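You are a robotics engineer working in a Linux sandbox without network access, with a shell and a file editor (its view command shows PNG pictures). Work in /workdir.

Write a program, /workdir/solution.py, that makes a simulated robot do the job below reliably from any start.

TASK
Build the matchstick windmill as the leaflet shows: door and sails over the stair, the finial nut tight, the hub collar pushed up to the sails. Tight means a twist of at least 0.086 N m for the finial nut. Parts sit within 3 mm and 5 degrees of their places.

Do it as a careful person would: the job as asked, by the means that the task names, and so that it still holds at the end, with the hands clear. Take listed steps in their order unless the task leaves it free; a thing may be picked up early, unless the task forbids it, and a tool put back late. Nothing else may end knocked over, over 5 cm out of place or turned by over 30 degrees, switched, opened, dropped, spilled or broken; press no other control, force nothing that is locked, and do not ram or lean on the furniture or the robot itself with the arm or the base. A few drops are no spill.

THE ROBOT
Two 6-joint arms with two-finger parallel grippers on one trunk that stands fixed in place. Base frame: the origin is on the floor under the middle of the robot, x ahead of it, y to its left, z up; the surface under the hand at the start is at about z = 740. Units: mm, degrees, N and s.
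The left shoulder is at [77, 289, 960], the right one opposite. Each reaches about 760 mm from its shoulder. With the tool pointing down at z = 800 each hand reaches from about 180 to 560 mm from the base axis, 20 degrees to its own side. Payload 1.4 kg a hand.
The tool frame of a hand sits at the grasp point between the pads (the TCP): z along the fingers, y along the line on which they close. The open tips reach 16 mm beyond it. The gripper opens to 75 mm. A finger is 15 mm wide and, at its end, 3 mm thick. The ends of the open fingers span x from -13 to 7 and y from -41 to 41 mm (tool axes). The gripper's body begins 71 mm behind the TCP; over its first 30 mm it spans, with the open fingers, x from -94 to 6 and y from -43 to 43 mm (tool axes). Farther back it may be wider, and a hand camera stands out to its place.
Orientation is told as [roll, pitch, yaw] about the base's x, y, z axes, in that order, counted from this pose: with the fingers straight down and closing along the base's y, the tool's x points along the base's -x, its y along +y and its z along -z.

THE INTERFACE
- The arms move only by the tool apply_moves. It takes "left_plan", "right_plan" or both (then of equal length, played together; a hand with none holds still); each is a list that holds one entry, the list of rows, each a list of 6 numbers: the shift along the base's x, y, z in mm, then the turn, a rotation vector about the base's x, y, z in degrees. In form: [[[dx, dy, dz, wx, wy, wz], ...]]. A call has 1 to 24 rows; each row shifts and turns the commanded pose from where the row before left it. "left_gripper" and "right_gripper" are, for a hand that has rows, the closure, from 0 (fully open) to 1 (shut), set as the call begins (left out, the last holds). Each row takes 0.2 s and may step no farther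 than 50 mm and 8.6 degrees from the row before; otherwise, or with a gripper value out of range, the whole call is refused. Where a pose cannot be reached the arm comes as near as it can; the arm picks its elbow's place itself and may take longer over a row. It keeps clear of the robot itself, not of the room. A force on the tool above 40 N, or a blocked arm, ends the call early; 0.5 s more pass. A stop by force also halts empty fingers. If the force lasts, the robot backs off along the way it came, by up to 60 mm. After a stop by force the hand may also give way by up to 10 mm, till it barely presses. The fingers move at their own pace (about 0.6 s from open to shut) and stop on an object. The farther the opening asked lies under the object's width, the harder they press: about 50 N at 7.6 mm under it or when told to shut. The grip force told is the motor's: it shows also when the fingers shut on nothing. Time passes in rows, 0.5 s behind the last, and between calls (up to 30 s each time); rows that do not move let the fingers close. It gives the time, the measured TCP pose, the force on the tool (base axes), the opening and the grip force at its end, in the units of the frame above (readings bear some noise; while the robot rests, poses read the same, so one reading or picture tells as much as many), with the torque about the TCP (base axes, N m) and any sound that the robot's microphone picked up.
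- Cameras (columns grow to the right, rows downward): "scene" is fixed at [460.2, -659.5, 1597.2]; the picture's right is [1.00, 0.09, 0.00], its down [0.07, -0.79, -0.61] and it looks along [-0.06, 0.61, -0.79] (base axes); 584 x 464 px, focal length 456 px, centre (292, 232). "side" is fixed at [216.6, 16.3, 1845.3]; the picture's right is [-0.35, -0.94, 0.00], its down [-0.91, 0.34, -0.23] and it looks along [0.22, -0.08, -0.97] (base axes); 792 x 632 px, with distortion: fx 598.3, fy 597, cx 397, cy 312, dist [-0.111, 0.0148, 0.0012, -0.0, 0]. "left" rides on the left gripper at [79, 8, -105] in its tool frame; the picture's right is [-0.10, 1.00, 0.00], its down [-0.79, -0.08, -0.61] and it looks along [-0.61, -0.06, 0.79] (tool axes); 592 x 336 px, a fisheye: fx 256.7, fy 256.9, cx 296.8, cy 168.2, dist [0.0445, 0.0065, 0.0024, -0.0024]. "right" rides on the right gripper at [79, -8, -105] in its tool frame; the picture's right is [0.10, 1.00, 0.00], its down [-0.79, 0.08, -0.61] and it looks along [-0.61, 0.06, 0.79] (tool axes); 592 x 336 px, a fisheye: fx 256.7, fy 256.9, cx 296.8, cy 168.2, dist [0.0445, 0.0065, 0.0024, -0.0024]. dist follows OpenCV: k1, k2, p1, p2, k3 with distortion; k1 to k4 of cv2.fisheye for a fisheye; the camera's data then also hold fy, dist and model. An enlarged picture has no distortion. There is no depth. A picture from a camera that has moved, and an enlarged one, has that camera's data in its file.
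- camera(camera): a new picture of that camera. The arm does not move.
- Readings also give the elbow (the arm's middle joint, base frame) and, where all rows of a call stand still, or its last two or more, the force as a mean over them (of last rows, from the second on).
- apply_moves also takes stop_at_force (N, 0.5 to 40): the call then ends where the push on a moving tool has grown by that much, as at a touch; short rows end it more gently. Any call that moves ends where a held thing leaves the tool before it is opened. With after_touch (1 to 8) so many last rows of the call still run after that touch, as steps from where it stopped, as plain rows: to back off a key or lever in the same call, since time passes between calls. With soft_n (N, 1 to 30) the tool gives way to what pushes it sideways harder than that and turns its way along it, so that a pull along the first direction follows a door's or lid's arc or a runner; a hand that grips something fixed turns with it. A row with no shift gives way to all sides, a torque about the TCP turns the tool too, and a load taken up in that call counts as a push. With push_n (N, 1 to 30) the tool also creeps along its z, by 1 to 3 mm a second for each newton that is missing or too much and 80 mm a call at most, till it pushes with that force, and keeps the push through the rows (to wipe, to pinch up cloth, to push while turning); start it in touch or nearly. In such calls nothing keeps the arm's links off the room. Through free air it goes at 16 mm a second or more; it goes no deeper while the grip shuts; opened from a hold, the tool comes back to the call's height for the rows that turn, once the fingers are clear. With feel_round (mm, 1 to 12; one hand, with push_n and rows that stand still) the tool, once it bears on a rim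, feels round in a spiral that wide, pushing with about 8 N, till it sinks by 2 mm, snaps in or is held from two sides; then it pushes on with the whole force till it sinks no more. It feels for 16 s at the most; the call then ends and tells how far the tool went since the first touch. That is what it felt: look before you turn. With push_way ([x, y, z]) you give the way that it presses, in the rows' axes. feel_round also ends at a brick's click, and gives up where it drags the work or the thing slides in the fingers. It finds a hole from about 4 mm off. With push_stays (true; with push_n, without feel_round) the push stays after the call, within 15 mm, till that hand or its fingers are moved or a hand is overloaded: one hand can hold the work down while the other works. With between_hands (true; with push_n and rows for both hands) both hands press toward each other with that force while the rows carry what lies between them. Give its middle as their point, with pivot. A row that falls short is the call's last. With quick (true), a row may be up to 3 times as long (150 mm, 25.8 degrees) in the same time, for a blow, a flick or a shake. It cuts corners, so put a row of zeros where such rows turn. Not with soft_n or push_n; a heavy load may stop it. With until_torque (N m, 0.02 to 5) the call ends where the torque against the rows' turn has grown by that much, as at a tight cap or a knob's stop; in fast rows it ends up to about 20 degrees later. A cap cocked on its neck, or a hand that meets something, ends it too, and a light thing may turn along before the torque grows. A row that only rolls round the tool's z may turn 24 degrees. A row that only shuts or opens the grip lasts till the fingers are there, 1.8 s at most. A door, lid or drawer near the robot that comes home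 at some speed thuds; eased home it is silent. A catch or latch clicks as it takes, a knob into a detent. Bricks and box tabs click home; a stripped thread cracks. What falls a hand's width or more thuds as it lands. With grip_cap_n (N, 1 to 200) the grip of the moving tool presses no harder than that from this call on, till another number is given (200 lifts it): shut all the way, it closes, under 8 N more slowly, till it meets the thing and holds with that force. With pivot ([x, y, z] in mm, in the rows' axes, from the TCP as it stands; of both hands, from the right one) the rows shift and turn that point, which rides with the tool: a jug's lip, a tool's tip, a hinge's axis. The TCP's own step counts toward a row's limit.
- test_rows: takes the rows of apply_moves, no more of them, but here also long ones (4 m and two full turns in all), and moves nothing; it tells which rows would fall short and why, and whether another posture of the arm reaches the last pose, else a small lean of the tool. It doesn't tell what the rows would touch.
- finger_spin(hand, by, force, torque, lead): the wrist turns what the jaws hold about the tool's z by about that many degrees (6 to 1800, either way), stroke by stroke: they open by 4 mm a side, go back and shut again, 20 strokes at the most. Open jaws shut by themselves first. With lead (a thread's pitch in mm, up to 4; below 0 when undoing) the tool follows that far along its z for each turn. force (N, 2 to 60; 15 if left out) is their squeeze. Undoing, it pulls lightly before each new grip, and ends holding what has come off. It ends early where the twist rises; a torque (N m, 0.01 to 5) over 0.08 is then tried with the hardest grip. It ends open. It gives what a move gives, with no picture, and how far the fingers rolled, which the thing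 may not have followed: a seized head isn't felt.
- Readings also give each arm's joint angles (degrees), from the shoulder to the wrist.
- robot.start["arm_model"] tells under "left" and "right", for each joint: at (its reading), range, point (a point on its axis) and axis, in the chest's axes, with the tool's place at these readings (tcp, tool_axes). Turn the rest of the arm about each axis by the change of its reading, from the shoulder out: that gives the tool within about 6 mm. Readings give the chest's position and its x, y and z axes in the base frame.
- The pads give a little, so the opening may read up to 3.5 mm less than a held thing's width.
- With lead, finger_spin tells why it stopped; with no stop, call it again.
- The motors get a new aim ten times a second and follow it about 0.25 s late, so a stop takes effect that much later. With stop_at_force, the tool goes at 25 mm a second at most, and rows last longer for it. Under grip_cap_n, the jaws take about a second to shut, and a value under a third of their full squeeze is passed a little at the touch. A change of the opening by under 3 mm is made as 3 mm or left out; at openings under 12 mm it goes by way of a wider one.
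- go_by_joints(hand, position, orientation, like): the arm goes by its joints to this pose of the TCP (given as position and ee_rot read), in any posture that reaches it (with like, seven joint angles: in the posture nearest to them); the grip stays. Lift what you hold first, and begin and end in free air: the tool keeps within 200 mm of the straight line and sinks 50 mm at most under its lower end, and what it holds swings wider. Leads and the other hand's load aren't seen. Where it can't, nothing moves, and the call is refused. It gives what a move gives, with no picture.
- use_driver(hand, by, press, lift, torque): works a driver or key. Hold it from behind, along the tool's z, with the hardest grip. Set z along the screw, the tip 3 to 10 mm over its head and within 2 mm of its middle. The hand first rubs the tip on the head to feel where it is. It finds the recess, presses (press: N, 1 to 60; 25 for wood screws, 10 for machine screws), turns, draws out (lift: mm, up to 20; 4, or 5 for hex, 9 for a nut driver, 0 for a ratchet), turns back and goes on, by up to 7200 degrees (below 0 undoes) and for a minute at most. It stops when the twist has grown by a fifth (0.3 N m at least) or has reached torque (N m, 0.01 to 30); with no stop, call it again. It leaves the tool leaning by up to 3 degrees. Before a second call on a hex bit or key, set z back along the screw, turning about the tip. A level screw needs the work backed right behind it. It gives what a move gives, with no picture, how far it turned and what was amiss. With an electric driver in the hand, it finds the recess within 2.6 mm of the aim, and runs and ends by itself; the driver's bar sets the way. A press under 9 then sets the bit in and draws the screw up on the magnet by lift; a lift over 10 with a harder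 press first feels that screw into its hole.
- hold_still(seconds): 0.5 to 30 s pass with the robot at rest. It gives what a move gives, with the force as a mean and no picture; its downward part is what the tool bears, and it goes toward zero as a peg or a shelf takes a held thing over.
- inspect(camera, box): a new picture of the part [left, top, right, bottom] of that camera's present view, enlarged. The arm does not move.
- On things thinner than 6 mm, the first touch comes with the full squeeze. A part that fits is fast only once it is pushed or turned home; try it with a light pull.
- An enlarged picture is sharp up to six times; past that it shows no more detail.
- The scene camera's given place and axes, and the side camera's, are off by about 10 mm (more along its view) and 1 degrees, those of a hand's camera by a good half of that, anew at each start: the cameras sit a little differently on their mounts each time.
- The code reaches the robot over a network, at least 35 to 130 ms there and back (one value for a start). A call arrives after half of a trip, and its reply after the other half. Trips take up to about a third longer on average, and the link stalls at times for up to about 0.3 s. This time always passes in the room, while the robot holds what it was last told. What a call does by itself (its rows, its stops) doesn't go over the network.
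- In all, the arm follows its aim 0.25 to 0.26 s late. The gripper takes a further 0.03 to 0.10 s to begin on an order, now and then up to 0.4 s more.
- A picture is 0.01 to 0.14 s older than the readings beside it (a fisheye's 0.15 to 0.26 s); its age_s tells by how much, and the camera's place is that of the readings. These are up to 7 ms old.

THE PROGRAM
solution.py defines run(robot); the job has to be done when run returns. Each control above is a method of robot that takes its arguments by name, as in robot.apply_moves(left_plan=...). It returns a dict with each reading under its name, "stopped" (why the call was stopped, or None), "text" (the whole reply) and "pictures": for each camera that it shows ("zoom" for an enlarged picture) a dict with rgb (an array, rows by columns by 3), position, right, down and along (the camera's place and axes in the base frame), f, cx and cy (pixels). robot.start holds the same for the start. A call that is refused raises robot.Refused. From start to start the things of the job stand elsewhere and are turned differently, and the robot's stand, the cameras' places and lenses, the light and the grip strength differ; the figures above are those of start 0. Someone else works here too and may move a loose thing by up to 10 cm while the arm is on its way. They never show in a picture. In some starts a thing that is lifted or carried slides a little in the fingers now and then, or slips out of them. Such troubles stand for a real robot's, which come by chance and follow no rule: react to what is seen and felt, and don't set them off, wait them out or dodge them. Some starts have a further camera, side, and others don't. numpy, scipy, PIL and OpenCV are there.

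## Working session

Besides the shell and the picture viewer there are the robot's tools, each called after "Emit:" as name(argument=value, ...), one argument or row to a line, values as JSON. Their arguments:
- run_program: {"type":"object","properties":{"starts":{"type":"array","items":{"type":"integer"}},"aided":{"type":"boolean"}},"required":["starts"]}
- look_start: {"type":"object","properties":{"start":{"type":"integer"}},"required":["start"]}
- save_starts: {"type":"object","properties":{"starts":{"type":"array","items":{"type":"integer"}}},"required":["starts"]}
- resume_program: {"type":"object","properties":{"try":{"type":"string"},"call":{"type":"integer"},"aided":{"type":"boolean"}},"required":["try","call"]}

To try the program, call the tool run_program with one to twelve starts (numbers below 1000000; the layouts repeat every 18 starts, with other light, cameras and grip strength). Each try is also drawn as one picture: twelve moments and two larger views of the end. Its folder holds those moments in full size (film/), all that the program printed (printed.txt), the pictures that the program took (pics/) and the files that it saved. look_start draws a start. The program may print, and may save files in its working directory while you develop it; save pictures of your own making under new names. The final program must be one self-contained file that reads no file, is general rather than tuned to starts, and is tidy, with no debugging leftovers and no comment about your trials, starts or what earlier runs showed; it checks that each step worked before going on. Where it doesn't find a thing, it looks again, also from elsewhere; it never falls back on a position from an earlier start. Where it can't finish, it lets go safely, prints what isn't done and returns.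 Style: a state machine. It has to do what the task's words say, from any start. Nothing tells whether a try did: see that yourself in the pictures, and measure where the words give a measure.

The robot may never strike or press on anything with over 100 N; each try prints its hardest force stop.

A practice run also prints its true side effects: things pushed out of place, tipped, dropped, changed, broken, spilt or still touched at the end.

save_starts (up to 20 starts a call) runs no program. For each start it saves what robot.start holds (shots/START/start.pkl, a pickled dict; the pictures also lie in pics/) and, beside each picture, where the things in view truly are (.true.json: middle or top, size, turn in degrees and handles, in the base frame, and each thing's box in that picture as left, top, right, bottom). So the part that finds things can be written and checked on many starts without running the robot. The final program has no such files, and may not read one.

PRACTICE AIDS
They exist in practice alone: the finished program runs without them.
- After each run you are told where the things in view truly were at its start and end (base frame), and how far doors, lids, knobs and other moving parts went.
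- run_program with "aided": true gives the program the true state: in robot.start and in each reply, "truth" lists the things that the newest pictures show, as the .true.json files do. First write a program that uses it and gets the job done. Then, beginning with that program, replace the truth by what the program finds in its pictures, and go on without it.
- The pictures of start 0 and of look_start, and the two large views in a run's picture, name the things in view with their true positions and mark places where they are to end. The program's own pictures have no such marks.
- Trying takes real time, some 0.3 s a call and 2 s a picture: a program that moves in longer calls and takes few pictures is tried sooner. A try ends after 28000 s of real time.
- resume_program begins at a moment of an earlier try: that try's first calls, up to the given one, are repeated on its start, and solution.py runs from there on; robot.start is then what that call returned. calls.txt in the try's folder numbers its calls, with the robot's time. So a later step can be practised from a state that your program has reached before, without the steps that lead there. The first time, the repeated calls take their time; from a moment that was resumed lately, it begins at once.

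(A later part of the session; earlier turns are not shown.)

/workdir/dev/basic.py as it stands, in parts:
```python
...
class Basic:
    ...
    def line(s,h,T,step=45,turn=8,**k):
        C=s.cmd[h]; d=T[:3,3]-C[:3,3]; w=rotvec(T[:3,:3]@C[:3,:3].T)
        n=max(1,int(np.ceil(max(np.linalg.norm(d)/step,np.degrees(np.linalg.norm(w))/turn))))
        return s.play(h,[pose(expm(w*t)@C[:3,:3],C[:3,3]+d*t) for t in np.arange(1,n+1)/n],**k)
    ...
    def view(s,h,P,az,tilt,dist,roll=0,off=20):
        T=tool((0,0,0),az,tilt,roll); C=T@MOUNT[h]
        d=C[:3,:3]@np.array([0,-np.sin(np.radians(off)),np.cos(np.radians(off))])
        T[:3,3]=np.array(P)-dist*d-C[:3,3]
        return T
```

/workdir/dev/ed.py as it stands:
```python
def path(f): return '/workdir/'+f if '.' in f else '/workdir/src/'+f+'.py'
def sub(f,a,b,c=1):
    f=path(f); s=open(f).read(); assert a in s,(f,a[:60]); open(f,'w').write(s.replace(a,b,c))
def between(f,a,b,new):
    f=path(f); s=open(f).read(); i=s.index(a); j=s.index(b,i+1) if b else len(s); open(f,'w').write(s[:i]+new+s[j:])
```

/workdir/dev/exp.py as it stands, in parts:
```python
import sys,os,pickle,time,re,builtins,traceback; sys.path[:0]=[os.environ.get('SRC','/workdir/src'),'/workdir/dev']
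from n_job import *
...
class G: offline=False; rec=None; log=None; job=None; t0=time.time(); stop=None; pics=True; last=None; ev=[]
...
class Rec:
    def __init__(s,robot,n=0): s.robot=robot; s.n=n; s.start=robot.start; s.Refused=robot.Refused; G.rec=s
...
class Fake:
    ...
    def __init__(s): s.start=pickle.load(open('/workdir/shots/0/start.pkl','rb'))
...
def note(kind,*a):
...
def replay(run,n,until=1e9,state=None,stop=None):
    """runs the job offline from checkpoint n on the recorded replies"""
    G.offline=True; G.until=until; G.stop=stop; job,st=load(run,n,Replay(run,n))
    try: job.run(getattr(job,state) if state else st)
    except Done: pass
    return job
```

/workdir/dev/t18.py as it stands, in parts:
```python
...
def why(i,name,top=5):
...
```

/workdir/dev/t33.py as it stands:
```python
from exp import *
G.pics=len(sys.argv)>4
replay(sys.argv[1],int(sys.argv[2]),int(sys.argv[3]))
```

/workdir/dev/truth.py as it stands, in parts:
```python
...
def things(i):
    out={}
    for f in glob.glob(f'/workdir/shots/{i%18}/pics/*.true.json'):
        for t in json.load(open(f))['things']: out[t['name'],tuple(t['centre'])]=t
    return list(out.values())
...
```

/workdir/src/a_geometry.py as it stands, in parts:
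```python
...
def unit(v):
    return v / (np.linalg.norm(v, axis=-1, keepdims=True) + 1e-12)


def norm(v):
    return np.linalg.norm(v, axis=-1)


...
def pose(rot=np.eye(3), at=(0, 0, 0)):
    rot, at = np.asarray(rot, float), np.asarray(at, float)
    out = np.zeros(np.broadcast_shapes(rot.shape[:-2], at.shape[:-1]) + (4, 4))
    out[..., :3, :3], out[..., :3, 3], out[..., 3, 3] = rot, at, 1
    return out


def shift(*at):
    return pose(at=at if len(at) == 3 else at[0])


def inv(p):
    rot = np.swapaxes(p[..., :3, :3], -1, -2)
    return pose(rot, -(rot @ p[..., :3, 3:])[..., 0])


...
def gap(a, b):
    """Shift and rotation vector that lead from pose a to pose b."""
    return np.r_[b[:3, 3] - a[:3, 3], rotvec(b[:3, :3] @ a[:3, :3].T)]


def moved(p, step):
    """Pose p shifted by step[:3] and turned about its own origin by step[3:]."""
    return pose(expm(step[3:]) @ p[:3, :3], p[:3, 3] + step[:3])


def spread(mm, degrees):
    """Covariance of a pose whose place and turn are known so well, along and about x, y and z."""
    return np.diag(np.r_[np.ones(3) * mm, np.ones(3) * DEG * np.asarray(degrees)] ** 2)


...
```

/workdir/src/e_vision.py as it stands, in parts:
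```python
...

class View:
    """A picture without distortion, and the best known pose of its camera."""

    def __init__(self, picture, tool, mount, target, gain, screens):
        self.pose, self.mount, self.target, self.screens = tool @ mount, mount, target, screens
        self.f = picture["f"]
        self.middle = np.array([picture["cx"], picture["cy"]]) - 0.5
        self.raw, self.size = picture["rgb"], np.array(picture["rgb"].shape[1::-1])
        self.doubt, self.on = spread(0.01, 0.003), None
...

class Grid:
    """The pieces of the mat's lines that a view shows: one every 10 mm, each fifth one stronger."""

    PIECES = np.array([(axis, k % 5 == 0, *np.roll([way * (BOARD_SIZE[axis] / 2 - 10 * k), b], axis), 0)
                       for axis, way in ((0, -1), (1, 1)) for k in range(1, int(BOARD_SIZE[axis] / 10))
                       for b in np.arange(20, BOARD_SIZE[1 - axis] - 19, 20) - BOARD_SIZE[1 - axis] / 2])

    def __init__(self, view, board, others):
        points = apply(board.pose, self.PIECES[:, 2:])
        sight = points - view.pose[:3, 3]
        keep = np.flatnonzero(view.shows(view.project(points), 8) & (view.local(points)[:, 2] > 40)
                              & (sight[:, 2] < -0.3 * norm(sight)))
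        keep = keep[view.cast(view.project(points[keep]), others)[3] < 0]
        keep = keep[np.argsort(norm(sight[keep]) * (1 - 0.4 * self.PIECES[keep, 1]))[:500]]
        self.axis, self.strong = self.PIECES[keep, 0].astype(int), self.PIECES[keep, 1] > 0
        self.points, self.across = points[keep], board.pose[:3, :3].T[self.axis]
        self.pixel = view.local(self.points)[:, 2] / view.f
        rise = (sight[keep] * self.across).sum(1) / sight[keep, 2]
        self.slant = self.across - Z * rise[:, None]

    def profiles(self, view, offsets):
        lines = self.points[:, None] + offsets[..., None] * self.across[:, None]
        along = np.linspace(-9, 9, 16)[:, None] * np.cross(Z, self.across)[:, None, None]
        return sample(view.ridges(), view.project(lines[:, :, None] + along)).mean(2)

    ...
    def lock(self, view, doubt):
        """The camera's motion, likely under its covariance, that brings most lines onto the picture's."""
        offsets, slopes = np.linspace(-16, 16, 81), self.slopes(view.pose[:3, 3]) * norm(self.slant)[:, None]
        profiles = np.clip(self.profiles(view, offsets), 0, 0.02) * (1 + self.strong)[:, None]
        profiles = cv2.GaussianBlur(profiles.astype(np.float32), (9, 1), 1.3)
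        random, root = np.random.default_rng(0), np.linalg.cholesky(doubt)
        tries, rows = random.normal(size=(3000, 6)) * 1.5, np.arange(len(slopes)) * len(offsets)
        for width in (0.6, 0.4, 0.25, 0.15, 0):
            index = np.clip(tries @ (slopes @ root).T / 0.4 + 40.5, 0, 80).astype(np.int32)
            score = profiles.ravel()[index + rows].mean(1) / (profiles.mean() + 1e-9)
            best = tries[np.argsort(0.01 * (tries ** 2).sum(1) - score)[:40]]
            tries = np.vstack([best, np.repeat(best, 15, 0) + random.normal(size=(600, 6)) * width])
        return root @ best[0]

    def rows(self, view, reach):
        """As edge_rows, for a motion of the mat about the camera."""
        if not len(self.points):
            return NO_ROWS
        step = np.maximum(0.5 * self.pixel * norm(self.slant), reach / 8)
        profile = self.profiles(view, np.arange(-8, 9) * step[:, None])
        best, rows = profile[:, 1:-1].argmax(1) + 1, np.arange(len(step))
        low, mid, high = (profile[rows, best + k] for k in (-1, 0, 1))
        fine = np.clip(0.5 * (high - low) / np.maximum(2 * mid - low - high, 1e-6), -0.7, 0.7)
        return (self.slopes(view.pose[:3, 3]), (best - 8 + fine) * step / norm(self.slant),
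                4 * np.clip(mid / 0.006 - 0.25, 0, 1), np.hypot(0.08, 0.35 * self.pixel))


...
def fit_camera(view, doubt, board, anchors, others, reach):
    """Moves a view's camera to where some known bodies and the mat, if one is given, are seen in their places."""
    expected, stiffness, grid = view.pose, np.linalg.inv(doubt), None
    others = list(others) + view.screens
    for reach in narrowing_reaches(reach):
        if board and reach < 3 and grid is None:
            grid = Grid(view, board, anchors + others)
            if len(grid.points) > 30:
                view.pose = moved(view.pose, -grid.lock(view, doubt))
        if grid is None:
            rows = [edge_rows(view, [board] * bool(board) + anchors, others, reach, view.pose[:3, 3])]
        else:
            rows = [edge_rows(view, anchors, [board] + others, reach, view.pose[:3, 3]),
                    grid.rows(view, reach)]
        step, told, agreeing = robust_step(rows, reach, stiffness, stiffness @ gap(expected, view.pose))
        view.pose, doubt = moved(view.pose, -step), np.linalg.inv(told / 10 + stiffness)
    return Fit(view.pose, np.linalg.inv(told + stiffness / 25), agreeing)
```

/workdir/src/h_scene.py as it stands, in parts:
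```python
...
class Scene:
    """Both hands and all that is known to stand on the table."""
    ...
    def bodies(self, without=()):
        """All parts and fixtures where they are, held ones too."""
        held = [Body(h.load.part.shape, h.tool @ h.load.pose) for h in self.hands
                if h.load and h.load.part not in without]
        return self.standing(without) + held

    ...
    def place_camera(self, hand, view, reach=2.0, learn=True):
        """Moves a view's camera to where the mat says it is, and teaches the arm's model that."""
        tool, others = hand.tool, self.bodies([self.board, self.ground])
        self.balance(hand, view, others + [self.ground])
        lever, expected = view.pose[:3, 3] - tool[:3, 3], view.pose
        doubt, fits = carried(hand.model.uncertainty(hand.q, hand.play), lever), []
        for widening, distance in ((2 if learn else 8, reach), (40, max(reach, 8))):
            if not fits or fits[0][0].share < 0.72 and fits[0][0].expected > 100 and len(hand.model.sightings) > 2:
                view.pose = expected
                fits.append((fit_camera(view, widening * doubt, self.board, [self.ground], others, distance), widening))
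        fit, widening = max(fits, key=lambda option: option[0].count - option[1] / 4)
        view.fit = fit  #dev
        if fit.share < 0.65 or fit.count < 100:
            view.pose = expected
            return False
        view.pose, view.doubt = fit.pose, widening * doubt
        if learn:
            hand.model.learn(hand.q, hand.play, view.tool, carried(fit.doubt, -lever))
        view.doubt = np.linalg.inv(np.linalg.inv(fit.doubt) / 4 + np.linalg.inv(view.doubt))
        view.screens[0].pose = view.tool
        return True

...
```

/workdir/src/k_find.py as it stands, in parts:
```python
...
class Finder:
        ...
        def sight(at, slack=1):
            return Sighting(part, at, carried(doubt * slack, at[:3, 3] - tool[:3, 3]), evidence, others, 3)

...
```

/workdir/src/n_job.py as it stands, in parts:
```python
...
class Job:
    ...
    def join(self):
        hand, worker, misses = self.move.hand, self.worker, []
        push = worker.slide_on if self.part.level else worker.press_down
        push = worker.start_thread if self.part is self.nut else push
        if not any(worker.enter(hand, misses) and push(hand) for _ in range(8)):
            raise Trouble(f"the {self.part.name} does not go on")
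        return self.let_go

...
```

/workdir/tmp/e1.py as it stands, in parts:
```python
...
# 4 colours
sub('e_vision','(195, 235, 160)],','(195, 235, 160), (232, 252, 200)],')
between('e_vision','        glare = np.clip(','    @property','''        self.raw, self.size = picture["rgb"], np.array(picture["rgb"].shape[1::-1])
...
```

```bash
cd /workdir && cat > tmp/e2.py <<'EOF'
import sys; sys.path.insert(0,'/workdir/dev')
from ed import *
between('e_vision','class Grid:','    def __init__(self, view, board, others)','''class Grid:
    """The pieces of the mat's lines that a view shows: one every 10 mm, printed with unlike strengths."""

    PIECES = np.array([(axis, k, *np.roll([way * (BOARD_SIZE[axis] / 2 - 10 * k), b], axis), 0)
                       for axis, way in ((0, -1), (1, 1)) for k in range(1, int(BOARD_SIZE[axis] / 10))
                       for b in np.arange(20, BOARD_SIZE[1 - axis] - 19, 20) - BOARD_SIZE[1 - axis] / 2])
    STRENGTHS = np.array([list("62222" * 17), list(
        "0431053320423102242112321013311123220243302224013360134601347102471014730138201284110")], float) / 2.5

''')
sub('e_vision','''        keep = keep[np.argsort(norm(sight[keep]) * (1 - 0.4 * self.PIECES[keep, 1]))[:500]]
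        self.axis, self.strong = self.PIECES[keep, 0].astype(int), self.PIECES[keep, 1] > 0
''','''        axes, lines = self.PIECES[:, :2].astype(int).T
        keep = keep[np.argsort(norm(sight[keep]) / (3 + self.STRENGTHS[axes, lines][keep]))[:500]]
        self.axis, self.line = axes[keep], lines[keep]
''')
sub('e_vision','''* (1 + self.strong)[:, None]''','''* (0.5 + self.strength()[:, None])''')
sub('e_vision','''    def profiles(self, view, offsets):''','''    def strength(self, onward=0):
        return self.STRENGTHS[self.axis, np.clip(self.line + onward, 0, self.STRENGTHS.shape[1] - 1)]

    def profiles(self, view, offsets):''')
sub('e_vision','''    def rows(self, view, reach):
        """As edge_rows''','''    def slip(self, view):
        """The camera's shift, by whole lines, after which the lines' strengths are clearly more like the mat's."""
        seen, slip = self.profiles(view, np.zeros(1))[:, 0], np.zeros(3)
        for axis, way in ((0, 1), (1, -1)):
            own = self.axis == axis
            if own.sum() > 40 and np.ptp(self.line[own]) > 7:
                likeness = [correlation(seen[own], self.strength(onward)[own]) for onward in range(-2, 3)]
                self.likeness = getattr(self, 'likeness', []) + [(axis, own.sum(), likeness)]  #dev
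                if max(likeness) > max(0.5, likeness[2] + 0.3):
                    slip += 10 * way * (np.argmax(likeness) - 2) * self.across[own][0]
        return slip

    def rows(self, view, reach):
        """As edge_rows''')
sub('e_vision','''class View:''','''def correlation(a, b):
    return unit(a - a.mean()) @ unit(b - b.mean())


class View:''')
sub('e_vision','''        view.pose, doubt = moved(view.pose, -step), np.linalg.inv(told / 10 + stiffness)
''','''        view.pose, doubt = moved(view.pose, -step), np.linalg.inv(told / 10 + stiffness)
    view.grid = grid  #dev
''')
EOF
python3 tmp/e2.py; grep -n -A3 "^def unit" src/a_geometry.py; python3 -c "print(len('0431053320423102242112321013311123220243302224013360134601347102471014730138201284110'))"
cat > dev/t45.py <<'EOF'
from exp import *
import exp
old=Scene.place_camera
def pc(self,hand,view,reach=2.0,learn=True):
    e=view.pose; r=old(self,hand,view,reach,learn); f=view.fit
    if r:
        g=Grid(view,self.board,self.bodies([self.board])+view.screens); s=g.slip(view)
        L=getattr(g,'likeness',[])
        print('PC',G.rec.n,hand.name[0],'%.2f/%d'%(f.share,f.count),' | '.join('%d n%d %.2f/%.2f'%(a,n,l[2],max(l[:2]+l[3:])) for a,n,l in L),'d %.1f'%norm(gap(e@inv(view.mount),f.pose@inv(view.mount))[:3]), s.round() if s.any() else '', 'g',hand.gain.round(2))
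    else: print('PC',G.rec.n,hand.name[0],'FAIL %.2f/%d'%(f.share,f.count))
    return r
Scene.place_camera=pc; G.pics=False
replay(sys.argv[1],int(sys.argv[2]),int(sys.argv[3]))
EOF
export OMP_NUM_THREADS=1 OPENBLAS_NUM_THREADS=1; ls runs/047_start37/ck | sort -n | awk -F'[_.]' '$1>370 && $1<445' | tr '\n' ' '
```

```text
23:def unit(v):
24-    return v / (np.linalg.norm(v, axis=-1, keepdims=True) + 1e-12)
25-
26-
85
0378_plan.pkl 0378_present.pkl 0383_join.pkl 0399_let-go.pkl 0404_accept.pkl 0404_locate.pkl 0404_make-room.pkl 0404_plan.pkl 0404_take.pkl 0410_recover.pkl 0412_locate.pkl 0412_make-room.pkl 0412_plan.pkl 0412_take.pkl 0416_recover.pkl 0418_locate.pkl 0418_make-room.pkl 0418_plan.pkl 0418_take.pkl 0422_recover.pkl 0424_review.pkl 0429_locate.pkl 0429_make-room.pkl 0429_plan.pkl 0429_take.pkl 0438_plan.pkl 0438_present.pkl 0444_join.pkl 
```

```bash
cd /workdir/dev && export OMP_NUM_THREADS=1 OPENBLAS_NUM_THREADS=1; for c in "378 404" "404 412" "412 418" "418 424" "424 444"; do python3 t45.py 047_start37 $c 2>&1 | grep -a "^PC\|diverged\|Error" | cut -c1-130; done
```

```text
PC 382 l FAIL 0.00/0
PC 383 r 0.81/101 0 n57 0.59/-0.08 | 1 n61 0.77/-0.07 d 0.9  g [1. 1. 1.]
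PC 385 l FAIL 0.00/0
PC 386 r 0.83/131 0 n75 0.74/-0.13 | 1 n85 0.75/-0.09 d 0.2  g [1. 1. 1.]
PC 395 l FAIL 0.00/0
PC 396 r 0.87/175 0 n100 0.71/-0.15 | 1 n105 0.80/-0.09 d 1.3  g [1. 1. 1.]
PC 398 l FAIL 0.00/0
PC 399 r 0.85/200 0 n117 0.72/-0.15 | 1 n120 0.79/-0.02 d 1.0  g [1. 1. 1.]
PC 402 l FAIL 0.00/0
PC 403 l 0.77/498 0 n260 0.63/-0.07 | 1 n240 0.64/-0.08 d 1.6  g [1. 1. 1.]
PC 404 r 0.83/197 0 n118 0.65/-0.15 | 1 n120 0.77/-0.04 d 1.0  g [1. 1. 1.]
PC 409 r FAIL 0.64/45
PC 410 r 0.80/448 0 n255 -0.27/0.71 | 1 n245 0.81/0.10 d 3.9 [-10.   0.   0.] g [1. 1. 1.]
diverged at 411 go_by_joints apply_moves
PC 415 r FAIL 0.31/26
PC 416 r 0.79/230 0 n145 -0.11/0.81 | 1 n141 0.13/0.88 d 4.6 [-20.  10.   0.] g [1. 1. 1.]
diverged at 417 go_by_joints apply_moves
PC 421 r FAIL 0.69/43
PC 422 r 0.82/260 0 n131 -0.24/0.89 | 1 n130 0.90/0.09 d 4.2 [-10.   0.   0.] g [1. 1. 1.]
diverged at 423 go_by_joints apply_moves
PC 428 l 0.80/618 0 n260 0.62/-0.14 | 1 n240 0.32/-0.08 d 1.6  g [1. 1. 1.]
PC 429 r 0.80/641 0 n265 0.70/-0.14 | 1 n235 0.22/0.12 d 1.2  g [1. 1. 1.]
PC 433 r FAIL 0.70/56
PC 434 r 0.81/340 0 n211 -0.19/0.81 | 1 n202 0.89/0.10 d 2.4 [-10.   0.   0.] g [1. 1. 1.]
PC 438 r FAIL 0.85/74
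PC 442 r FAIL 0.00/0
PC 443 l FAIL 0.00/0
PC 444 l 0.87/790 0 n249 0.68/-0.21 | 1 n251 -0.03/-0.02 d 1.3  g [1. 1. 1.]
```

```bash
cd /workdir && cat > tmp/e3.py <<'EOF'
import sys; sys.path.insert(0,'/workdir/dev')
from ed import *
sub('e_vision','''    view.grid = grid  #dev
''','')
sub('h_scene','''        view.fit = fit  #dev
''','''        view.pose = fit.pose
        slip = Grid(view, self.board, others + [self.ground] + view.screens).slip(view)
        if slip.any():
            note('slip', slip)  #dev
            view.pose = shift(slip) @ view.pose
            fit = fit_camera(view, spread(1.5, 0.3), self.board, [self.ground], others, 1.5)
        view.fit = fit  #dev
''')
EOF
python3 tmp/e3.py; sed -n '/^class ArmModel/,$p' src/b_arm.py; sed -n 63,98p dev/exp.py | cut -c1-170 | tail -8
cd dev;  export OMP_NUM_THREADS=1 OPENBLAS_NUM_THREADS=1; for c in "404 412" "412 418" "418 424" "429 444"; do python3 t45.py 047_start37 $c 2>&1 | grep -a "^PC\|diverged\|Error\|confirm\|slip" | cut -c1-150; done
```

```text
class ArmModel:
    """Where the tool truly is for given readings, learnt from the pictures of its camera.

    The unknowns are the stand's offset, the joints' offsets, their give under load, their
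    backlash and the tool's offset. play tells, from -1 to 1, to which side each backlash is taken up.
    """

    BACKLASH = np.radians([0.12, 0.1, 0.08, 0.4, 0.28, 0.3])
    USUAL = np.r_[np.zeros(12), np.radians([0.0, 0.03, 0.0, 0.7, 2.0, 1.0]), BACKLASH, np.zeros(6)]
    SPREAD = np.r_[30, 30, 8, np.radians([1.2, 1.2, 3, 1, 1, 1.5, 2.5, 2.5, 2.5]),
                   np.radians([0.01, 0.1, 0.2, 1.0, 1.5, 1.5]), BACKLASH / 2, 2, 2, 2, [0.8 * DEG] * 3]
    SCATTER = spread(0.5, 0.13)

    def __init__(self, side):
        self.side, self.x = side, self.USUAL.copy()
        self.doubt = np.diag(self.SPREAD ** 2)
        self.sightings = []
        self.latest = np.zeros(6), np.zeros(6)

    def ends(self, x):
        base = shift(shoulder(self.side))
        return base @ small_motion(x[..., :6]) @ inv(base), small_motion(x[..., 24:])

    def bend(self, q, play, x):
        return x[..., 6:12] + x[..., 12:18] * weight_torques(self.side, q) - x[..., 18:24] * play

    def smooth(self, q, play, x):
        stand, offset = self.ends(x)
        return stand @ forward(self.side, q + self.bend(q, play, x)) @ offset

    def nearby(self, q):
        """What the smooth model missed in the latest picture, fading with the distance from it."""
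        seen_at, missed = self.latest
        return small_motion(missed * np.exp(-(norm(q - seen_at)[..., None] / (30 * DEG)) ** 2))

    def true(self, q, play=0.0):
        return self.smooth(q, play, self.x) @ self.nearby(q)

    def joints(self, tool, play=0.0, rounds=2):
        """The joint readings at which the tool truly has the given poses."""
        stand, offset = self.ends(self.x)
        q = inverse(self.side, inv(stand) @ tool @ inv(offset)) - self.x[6:12]
        for _ in range(rounds):
            bent = inverse(self.side, inv(stand) @ tool @ inv(offset @ self.nearby(q)))
            q = bent - self.bend(q, play, self.x)
        return q

    def slopes(self, q, play):
        steps = np.diag(self.SPREAD) * 1e-3
        changed = self.smooth(q[:, None], play[:, None], self.x + steps)
        return np.swapaxes(gaps(self.smooth(q, play, self.x)[:, None], changed), 1, 2) / steps.sum(0)

    def uncertainty(self, q, play):
        slopes = self.slopes(q[None], play[None])[0]
        return slopes @ self.doubt @ slopes.T + self.SCATTER

    def learn(self, q, play, tool, doubt):
        """Takes in that the tool was seen at a pose, with the given covariance."""
        self.sightings.append((q, play, tool, np.linalg.inv(doubt + self.SCATTER)))
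        qs, plays, tools, weights = (np.array(a) for a in zip(*self.sightings[-80:]))
        for step in range(3):
            slopes, misses = self.slopes(qs, plays), gaps(self.smooth(qs, plays, self.x), tools)
            trust = 1 / (1 + np.einsum("ni,nij,nj->n", misses, weights, misses) / 30)
            trust[-1] = trust[-1] if step else 1
            weighted = np.swapaxes(slopes, 1, 2) @ (weights * trust[:, None, None])
            self.doubt = np.linalg.inv((weighted @ slopes).sum(0) + np.diag(self.SPREAD ** -2))
            pull = (weighted @ misses[..., None]).sum(0)[:, 0]
            self.x += self.doubt @ (pull - (self.x - self.USUAL) / self.SPREAD ** 2)
        modelled = self.smooth(q, play, self.x)
        self.correct(q, play, moved(modelled, self.SCATTER @ weights[-1] @ gap(modelled, tool)))

    def correct(self, q, play, tool):
        """Makes the model give a pose at some readings, and nearly so round them."""
        self.latest = q, gap(np.eye(4), inv(self.smooth(q, play, self.x)) @ tool)

    def strayed(self, q):
        """By how many degrees the joints have turned since the latest picture that checked them."""
        return norm(q - self.latest[0]) / DEG
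        for k,v in enumerate(V): overlay(v,[Body(p.shape,f.pose) for p,f in zip(B,F)],S.standing(B),'mill%d'%k)
    elif kind=='plan':
        pl,m=a; T=m.target@m.grasp.tool; w(' plan',''.join('LR'[h] for _,h,_ in pl.legs),'cost %.1f'%pl.cost,'w',m.grasp.width,'open',m.pick_opening,m.leave_opening,'lean
    elif kind=='bymill': a[0].expected and w(' bymill %.2f/%d'%(a[0].share,a[0].count),fmt(a[1]))
    elif kind=='missed': w(' missed',fmt(a[0]))
    elif kind=='seat': w(' seat %.1f aside %.1f abs'%a[1:],fmt(gap(a[0].place(),a[0].pose)))
    else: w(' '+kind,*[round(float(x),1) if isinstance(x,(float,np.floating)) else x for x in a])
builtins.note=note
PC 409 r FAIL 0.64/45
410  slip [-10.   0.   0.]
PC 410 r 0.79/465 0 n258 0.71/-0.09 | 1 n242 0.82/0.14 d 6.1  g [1. 1. 1.]
410  confirm [-0.1 2.8 -0.0|0.0 -0.0 1.6] s0.89 c2.1 cam 0.64/45
diverged at 411 go_by_joints apply_moves
PC 415 r FAIL 0.31/26
416  slip [-20.  10.   0.]
PC 416 r 0.67/242 0 n147 0.87/-0.18 | 1 n143 0.90/0.08 d 21.8  g [1. 1. 1.]
416  confirm [-0.0 -0.3 -0.0|-0.0 0.0 0.1] s0.06 c0.3 cam 0.31/26
diverged at 417 go_by_joints apply_moves
PC 421 r FAIL 0.69/43
422  slip [-10.   0.   0.]
PC 422 r 0.70/252 0 n136 0.88/-0.13 | 1 n131 0.91/0.07 d 10.2  g [1. 1. 1.]
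422  confirm [0.0 -0.2 -0.0|0.0 -0.0 0.0] s0.05 c-2.3 cam 0.69/43
diverged at 423 go_by_joints apply_moves
PC 433 r FAIL 0.70/56
434  slip [-10.   0.   0.]
PC 434 r 0.82/367 0 n223 0.84/-0.16 | 1 n217 0.91/0.10 d 10.0  g [1. 1. 1.]
434  confirm [-0.1 0.5 0.0|-0.0 0.0 0.0] s0.05 c0.0 cam 0.70/56
diverged at 437 apply_moves inspect
```

```bash
cd /workdir && export OMP_NUM_THREADS=1 OPENBLAS_NUM_THREADS=1; cat dev/plans.sh; timeout 500 bash dev/plans.sh 2>&1 | cut -c1-200 | tail -22; cat dev/t28.py | head -20
```

```text
export OMP_NUM_THREADS=1 OPENBLAS_NUM_THREADS=1; cd /workdir
python3 dev/t11.py 0 2 3 4 5 6 9 12 14 > tmp/o1.txt 2>&1 & python3 dev/t11.py 1 7 8 10 11 13 15 16 17 > tmp/o2.txt 2>&1; wait; tail -q -n +3 tmp/o1.txt tmp/o2.txt | sort -n
0 [474.  30.] 4s roof:R16 fini:R20 <l8/0> <l12/0> <l12/0> <l12/0>
1 [474.  30.] 4s stai:LL6 head:L14 fini:R12 <l8/0> <l12/0> <l12/0> <l12/0>
2 [374.  80.] 5s stai:LL4 head:L13 wind:RL6 <l8/0> <l12/0> <l12/0> <l12/0>
3 [374. 180.] 13s head:RL12 roof:RL11 fini:L18 tail:L17 wind:LL6 <l8/0> red :R16 <l12/0> <l12/0> hub :R19 <l12/0>
4 [374.  30.] 6s wind:RL6 <l8/0> <l12/0> <l12/0> hub :RL7 <l12/0>
5 [474.  80.] 7s stai:LL5 head:R17 roof:R17 tail:RL13 <l8/0> red :L18 <l12/0> <l12/0> <l12/0>
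6 [424. 180.] 8s stai:FAIL roof:R16 tail:RL11 <l8/0> <l12/0> <l12/0> hub :RL6 <l12/0>
7 [424. 180.] 23s (blue aside for fini) fini:RR21 tail:RL11 <l8/0> <l12/0> <l12/0> hub :RL6 <l12/0>
8 [474.  80.] 15s stai:LL5 head:RR19 roof:R14 fini:R25 tail:RL15 <l8/0> <l12/0> <l12/0> <l12/0>
9 [474. 130.] 16s head:R22 fini:RL28 tail:RL13 <l8/0> <l12/0> <l12/0> hub :R16 <l12/0>
10 [524. 180.] 12s stai:LL5 head:RLL12 roof:RL12 tail:RL18 <l8/0> red :L26 <l12/0> <l12/0> <l12/0>
11 [474. 230.] 13s stai:L19 fini:RL27 tail:RL14 <l8/0> red :L14 <l12/0> <l12/0> <l12/0>
12 [474. 130.] 23s stai:LL5 head:LL14 roof:RL11 fini:R21 tail:RL12 <l8/0> red :L16 <l12/0> <l12/0> hub :R16 <l12/0>
13 [424.  80.] 5s roof:R14 fini:R14 tail:R13 <l8/0> <l12/0> <l12/0> hub :RL6 <l12/0>
14 [374. 180.] 15s stai:LL4 roof:L13 fini:LL22 tail:L17 wind:LL6 <l8/0> red :L20 <l12/0> <l12/0> hub :R19 <l12/0>
15 [474. 130.] 14s door:LL6 roof:R22 fini:L22 tail:RL12 <l8/0> <l12/0> <l12/0> hub :R16 <l12/0>
16 [424.  80.] 6s tail:R13 <l8/0> red :R12 <l12/0> <l12/0> hub :RL6 <l12/0>
17 [474.  30.] 5s head:R15 <l8/0> red :RR35 <l12/0> <l12/0> <l12/0>
# survey replays: what is found, against the truth
import sys; sys.path.insert(0,'/workdir/dev')
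from exp import *
import glob
G.pics=False
for run in sys.argv[1:]:
    G.log=open('/dev/null','w'); G.offline=True; G.until=1e9
    n=int(os.path.basename(glob.glob(f'runs/{run}/ck/*_survey.pkl')[0])[:4]); job,st=load(run,n,Replay(run,n)); S=job.scene
    t=time.time()
    try: job.finder.survey()
    except Done: print('diverged')
    i=int(run.split('start')[1]); T=TR.things(i); B=TR.board_of(T); Q=TR.poses(T,B,S.parts); off=S.board.pose@inv(shift(*B,752)); out=[]
    for p in S.parts:
        if p.pose is None: out.append(p.name+' MISSING')
        elif p.name in Q:
            mm,dg=p.apart(p.pose,off@Q[p.name])
            if mm>4 or dg>15: out.append('%s %.0f/%.0f s%.2f c%.1f'%(p.name,mm,dg,p.sighting.share,p.sighting.colour))
        if p.holder is not None and p.pose is not None: out.append('(%s %.2f %.1f)'%(p.name[:4],p.sighting.share,p.sighting.colour))
    print(run,'%.0fs'%(time.time()-t),out)
```

```bash
cd /workdir && export OMP_NUM_THREADS=1 OPENBLAS_NUM_THREADS=1; cat dev/t11.py; sed -n 1,4p dev/exp.py; grep -n "^def " dev/t18.py
```

```text
from truth import *
import pickle,time
class R: pass
t=time.time(); r=R(); r.start=pickle.load(open('shots/0/start.pkl','rb')); S=Scene(r); S.parts=make_parts(S.ground); S.keep_out=[S.surroundings]; print(time.time()-t)
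print([(p.name,len(p.grasps),[round(t/DEG) for _,t in p.rests]) for p in S.parts])
for i in map(int,sys.argv[1:] or range(18)):
    T=things(i); B=board_of(T); S.set_board(shift(*B,752)); Q=poses(T,B,S.parts); t=time.time(); out=[]
    for p in S.parts: p.pose=Q.get(p.name); p.built=False; p.in_holder=p.holder is not None
    for p in S.parts:
        if p.pose is None: out.append(p.name[:4]+':?')
        else:
          try:
            while h:=Planner(S,p).hindrance():
                m=Planner(S,h).to_mat(); h.pose=m.target; h.in_holder=False; out.append('(%s aside for %s)'%(h.name[:4],p.name[:4]))
            pl=Planner(S,p); m=pl.to_seat(); lean=np.arccos(-(m.target@m.grasp.tool)[2,2])/DEG
            (len(pl.legs)>1 or pl.cost>12) and out.append('%s:%s%.0f'%(p.name[:4],''.join('LR'[h] for _,h,_ in pl.legs),pl.cost-REGRASP_COST*(len(pl.legs)-1)))
          except Trouble as e: out.append(p.name[:4]+':FAIL')
        if p.level:
            p.pose=p.goal(8); p.in_holder=False; pl=Planner(S,p,grasps=p.pushes())
            try: m=pl.in_place([p.goal(s*8-PUSH_GAP)@inv(p.pose) for s in (.5,0)]); T=p.pose@m.grasp.tool; out.append('<%s%.0f/%.0f>'%(m.hand.name[0],pl.cost,np.arcsin(abs(T[2,1]))/DEG))
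            except Trouble: out.append('<FAIL>')
        p.pose=p.goal(); p.built=True; p.in_holder=False
    print(i,B,'%.0fs'%(time.time()-t),' '.join(out))
import sys,os,pickle,time,re,builtins,traceback; sys.path[:0]=[os.environ.get('SRC','/workdir/src'),'/workdir/dev']
from n_job import *
import truth as TR
np.set_printoptions(precision=1, suppress=True, linewidth=170)
6:def setup(i,name):
12:def diag(i,name):
24:def why(i,name,top=5):
```

Emit:
look_start(
  start=6,
)

```text
t: 0.0
left_position: [305.9, 251.9, 1022.1]
left_ee_rot: [0.2, -0.1, -0.2]
left_ft_force: [-0.5, -0.3, 0.4]
left_moment: [-0.01, -0.04, 0.0]
left_grip_width: 75.0
left_grasp_force: 0.0
left_joint angles: [9.6, 5.3, 0.0, 89.4, 85.2, 90.2, 9.4]
left_elbow: [104.1, 293.0, 1223.1]
right_position: [265.4, -68.3, 966.9]
right_ee_rot: [-0.6, -0.5, 0.7]
right_ft_force: [-0.2, -0.6, -0.8]
right_moment: [0.0, -0.02, 0.0]
right_grip_width: 75.0
right_grasp_force: 0.0
right_joint angles: [43.3, 15.1, 0.0, 90.3, 74.7, 90.7, 42.6]
right_elbow: [124.9, -239.1, 1215.1]
chest position: [-0.1, -0.2, 959.9]
chest axes: [[1.0, 0.0, 0.0], [0.0, 1.0, 0.0], [0.0, 0.0, 1.0]]
pictures: runs/048_start6/pics/000_scene.png, runs/048_start6/pics/000_right.png, runs/048_start6/pics/000_left.png, runs/048_start6/pics/000_side.png
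```

View /workdir/runs/048_start6/pics/000_scene.png

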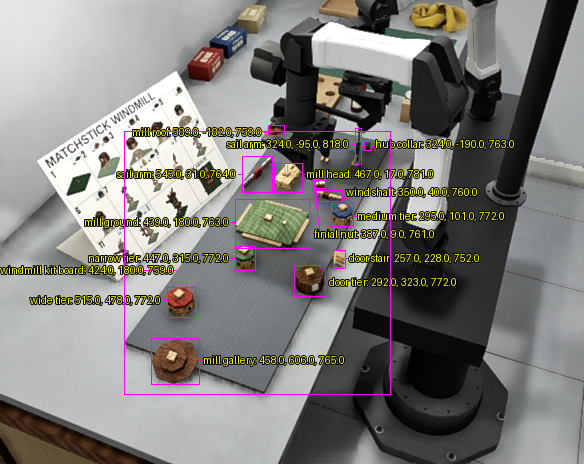

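```bash
cd /workdir && export OMP_NUM_THREADS=1 OPENBLAS_NUM_THREADS=1; sed -n 1,45p dev/t18.py; head -2 dev/truth.py; SRC=/workdir/tmp/src_047 python3 dev/t11.py 6 | tail -1
```

```text
from truth import *
import pickle,time
np.set_printoptions(precision=1, suppress=True, linewidth=170)
class R: pass
r=R(); r.start=pickle.load(open('shots/0/start.pkl','rb')); S=Scene(r); S.parts=make_parts(S.ground); S.keep_out=[S.surroundings]
def setup(i,name):
    T=things(i); B=board_of(T); S.set_board(shift(*B,752)); Q=poses(T,B,S.parts)
    for p in S.parts: p.pose=Q.get(p.name); p.built=False; p.in_holder=p.holder is not None
    for p in S.parts:
        if p.name.startswith(name): return p,B
        p.pose=p.goal(); p.built=True; p.in_holder=False
def diag(i,name):
    p,B=setup(i,name); pl=Planner(S,p); print(i,p.name,'rel',p.centre-[*B,752],'abs',p.centre,'up',p.pose[2,:3],'grasps',len(p.grasps),'rests',[round(t/DEG) for _,t in p.rests])
    for tag,places in (('src',pl.sources()),('goal',pl.goals())):
        ok=[];n=0
        for pc in places[:8]:
            c=pl.reach_costs(pc)
            for h,g in zip(*np.nonzero(np.isfinite(c))):
                n+=1; rc,_=pl.room(S.hands[h],pl.grasps[g],pc)
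                if rc<np.inf: ok.append((c[h,g]+rc+pl.costs[g],'LR'[h],pl.grasps[g].width,(pc.pose@pl.tools[g])[:3,2].round(2).tolist()))
        print(' ',tag,'reach',n,'room',len(ok),[(round(a[0]),*a[1:]) for a in sorted(ok)[:3]])
if __name__=='__main__':
    for a in sys.argv[1:]: i,n=a.split(':'); diag(int(i),n)
def why(i,name,top=5):
    p,B=setup(i,name); pl=Planner(S,p); pc=pl.sources()[0]; c=pl.reach_costs(pc); out=[]
    N={id(S.board):'board',id(S.ground):'ground',id(S.holders):'hold',id(S.surroundings):'surr'}
    for h,g in zip(*np.nonzero(np.isfinite(c))):
        G=pl.grasps[g]; t=pc.pose@G.tool; balls=gripper_balls(G.openings[-1]); W=np.array([t,t@shift(0,0,-20),t@shift(0,0,-42)])
        cen,rad=link_balls(S.hands[h].side,W); cen=np.concatenate([cen,apply(W,balls[:,:3])],1); rad=np.r_[rad,balls[:,3]]
        d={N.get(id(b)) or getattr(b,'name','?'):round(float(v),1) for b in S.standing([p])+S.keep_out if (v:=clearance(cen,rad,[b],8).min())<4}
        out.append((min(list(d.values())+[9]),'LR'[h],G.width,t[:3,2].round(2).tolist(),d))
    print(i,name)
    for o in sorted(out,key=lambda o:-o[0])[:top]: print('  ',o[1:])
# poses of the parts from the practice truth (yaw + tilt only; tilted ones need a fit)
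import json,glob,sys; sys.path[:0]=['/workdir/src','/workdir/dev']
6 [424. 180.] 8s stai:FAIL roof:R16 tail:RL11 <l8/0> <l12/0> <l12/0> hub :RL6 <l12/0>
```

```bash
cd /workdir && export OMP_NUM_THREADS=1 OPENBLAS_NUM_THREADS=1; sed -i "s#sys.path\[:0\]=\['/workdir/src','/workdir/dev'\]#import os; sys.path[:0]=[os.environ.get('SRC','/workdir/src'),'/workdir/dev']#" dev/truth.py; SRC=/workdir/tmp/src_047 python3 dev/t11.py 6 | tail -1; python3 dev/t18.py 6:stair; cd dev; python3 - <<'EOF'
import os; os.chdir('/workdir')
import sys; sys.path.insert(0,'/workdir/dev')
from t18 import *
why(6,'stair')
print([t for t in things(6) if 'stair' in str(t)][:1] if isinstance(things(6),list) else {k:v for k,v in things(6).items() if 'stair' in k})
EOF
grep -a -m3 "seen stair\| plan" /workdir/runs/041_start42/log.txt | cut -c1-200
```

```text
6 [424. 180.] 9s stai:FAIL roof:R16 tail:RL11 <l8/0> red :L13 <l12/0> <l12/0> hub :RL6 <l12/0>
6 stair rel [-167.   48.    0.] abs [257. 228. 752.] up [0.3 0.5 0.8] grasps 109 rests [65, 25, 25, 23, 6, 23]
  src reach 54 room 0 []
  goal reach 25 room 18 [(3, 'L', 24, [0.0, -0.0, -1.0]), (4, 'L', 24, [0.17, -0.0, -0.98]), (4, 'L', 24, [-0.17, 0.0, -0.98])]
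6 stair
   ('L', 24, [0.21, 0.58, -0.79], {'board': 1.4, 'medium tier': -10.4})
   ('R', 24, [-0.14, 0.84, -0.52], {'board': -11.2, 'medium tier': -12.2, 'wind shaft': -1.5})
   ('R', 24, [-0.14, 0.84, -0.52], {'board': -9.3, 'medium tier': -12.2, 'wind shaft': 0.1})
   ('L', 24, [0.21, 0.58, -0.79], {'board': 0.3, 'medium tier': -13.0})
   ('L', 24, [0.09, 0.69, -0.72], {'board': -5.7, 'medium tier': -20.7})
[{'name': 'door stair', 'centre': [257.0, 228.0, 752.0], 'size': [24.0, 32.0, 13.0], 'yaw': -154.0, 'tilt': 35, 'foot_top_z': [740.0, 765.0], 'box': [258, 4, 288, 31]}]
55  seen stair [-166.6   48.8    1.3] up [0.04, 0.51, 0.86] s0.75 c2.0 lead 22.6 n2
55 == plan stair 170s
55  plan LL cost 22.0 w 24 open 40 40 lean 20 q [ 14.  44. 100.  57.  85.  17.]
```

```bash
cd /workdir && export OMP_NUM_THREADS=1 OPENBLAS_NUM_THREADS=1; python3 build.py | tail -8 | cut -c1-200; cat solution.py; sed -i 's/>11/>15/' solution.py; python3 dev/t28.py 047_start44 047_start46 2>&1 | tail -3; cd dev; python3 t33.py 047_start46 0 30 2>&1 | tail -5 | cut -c1-160;  python3 t45.py 047_start43 0 40 2>&1 | grep -a "^PC\|diverged\|Error" | cut -c1-150 | head
```

```text
unused names: []
unused members: ['faces', 'force']
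long lines: 14 lines 3365
import sys; sys.path.insert(0,'/workdir/dev')
from exp import *
def run(robot):
    drive(robot,stop=lambda j,n: n=='recover' and len(G.ev)>11)
047_start44 13s ['finial nut 5/24 s0.59 c1.3', 'tail vane MISSING', 'blue sail MISSING']
047_start46 16s ['finial nut 0/68 s0.90 c2.0', 'tail vane MISSING', 'blue sail MISSING']
0 == calibrate  8s
21  slip [10.  0.  0.]
28 == survey  11s
PC 4 l 0.90/886 0 n277 0.75/-0.17 | 1 n223 0.70/0.41 d 11.5  g [1. 1. 1.]
PC 6 l 0.88/879 0 n227 0.82/-0.11 | 1 n224 0.85/0.04 d 4.9  g [1. 1. 1.]
PC 8 l 0.86/884 0 n259 0.70/-0.12 | 1 n241 0.62/0.04 d 2.7  g [1. 1. 1.]
PC 13 r 0.76/732 0 n279 0.44/-0.11 | 1 n221 0.64/0.07 d 14.3  g [0.9 1.  1.1]
PC 15 r 0.72/726 0 n286 0.38/-0.03 | 1 n214 0.57/0.22 d 3.4  g [0.9 1.  1.1]
diverged at 16 inspect apply_moves
```

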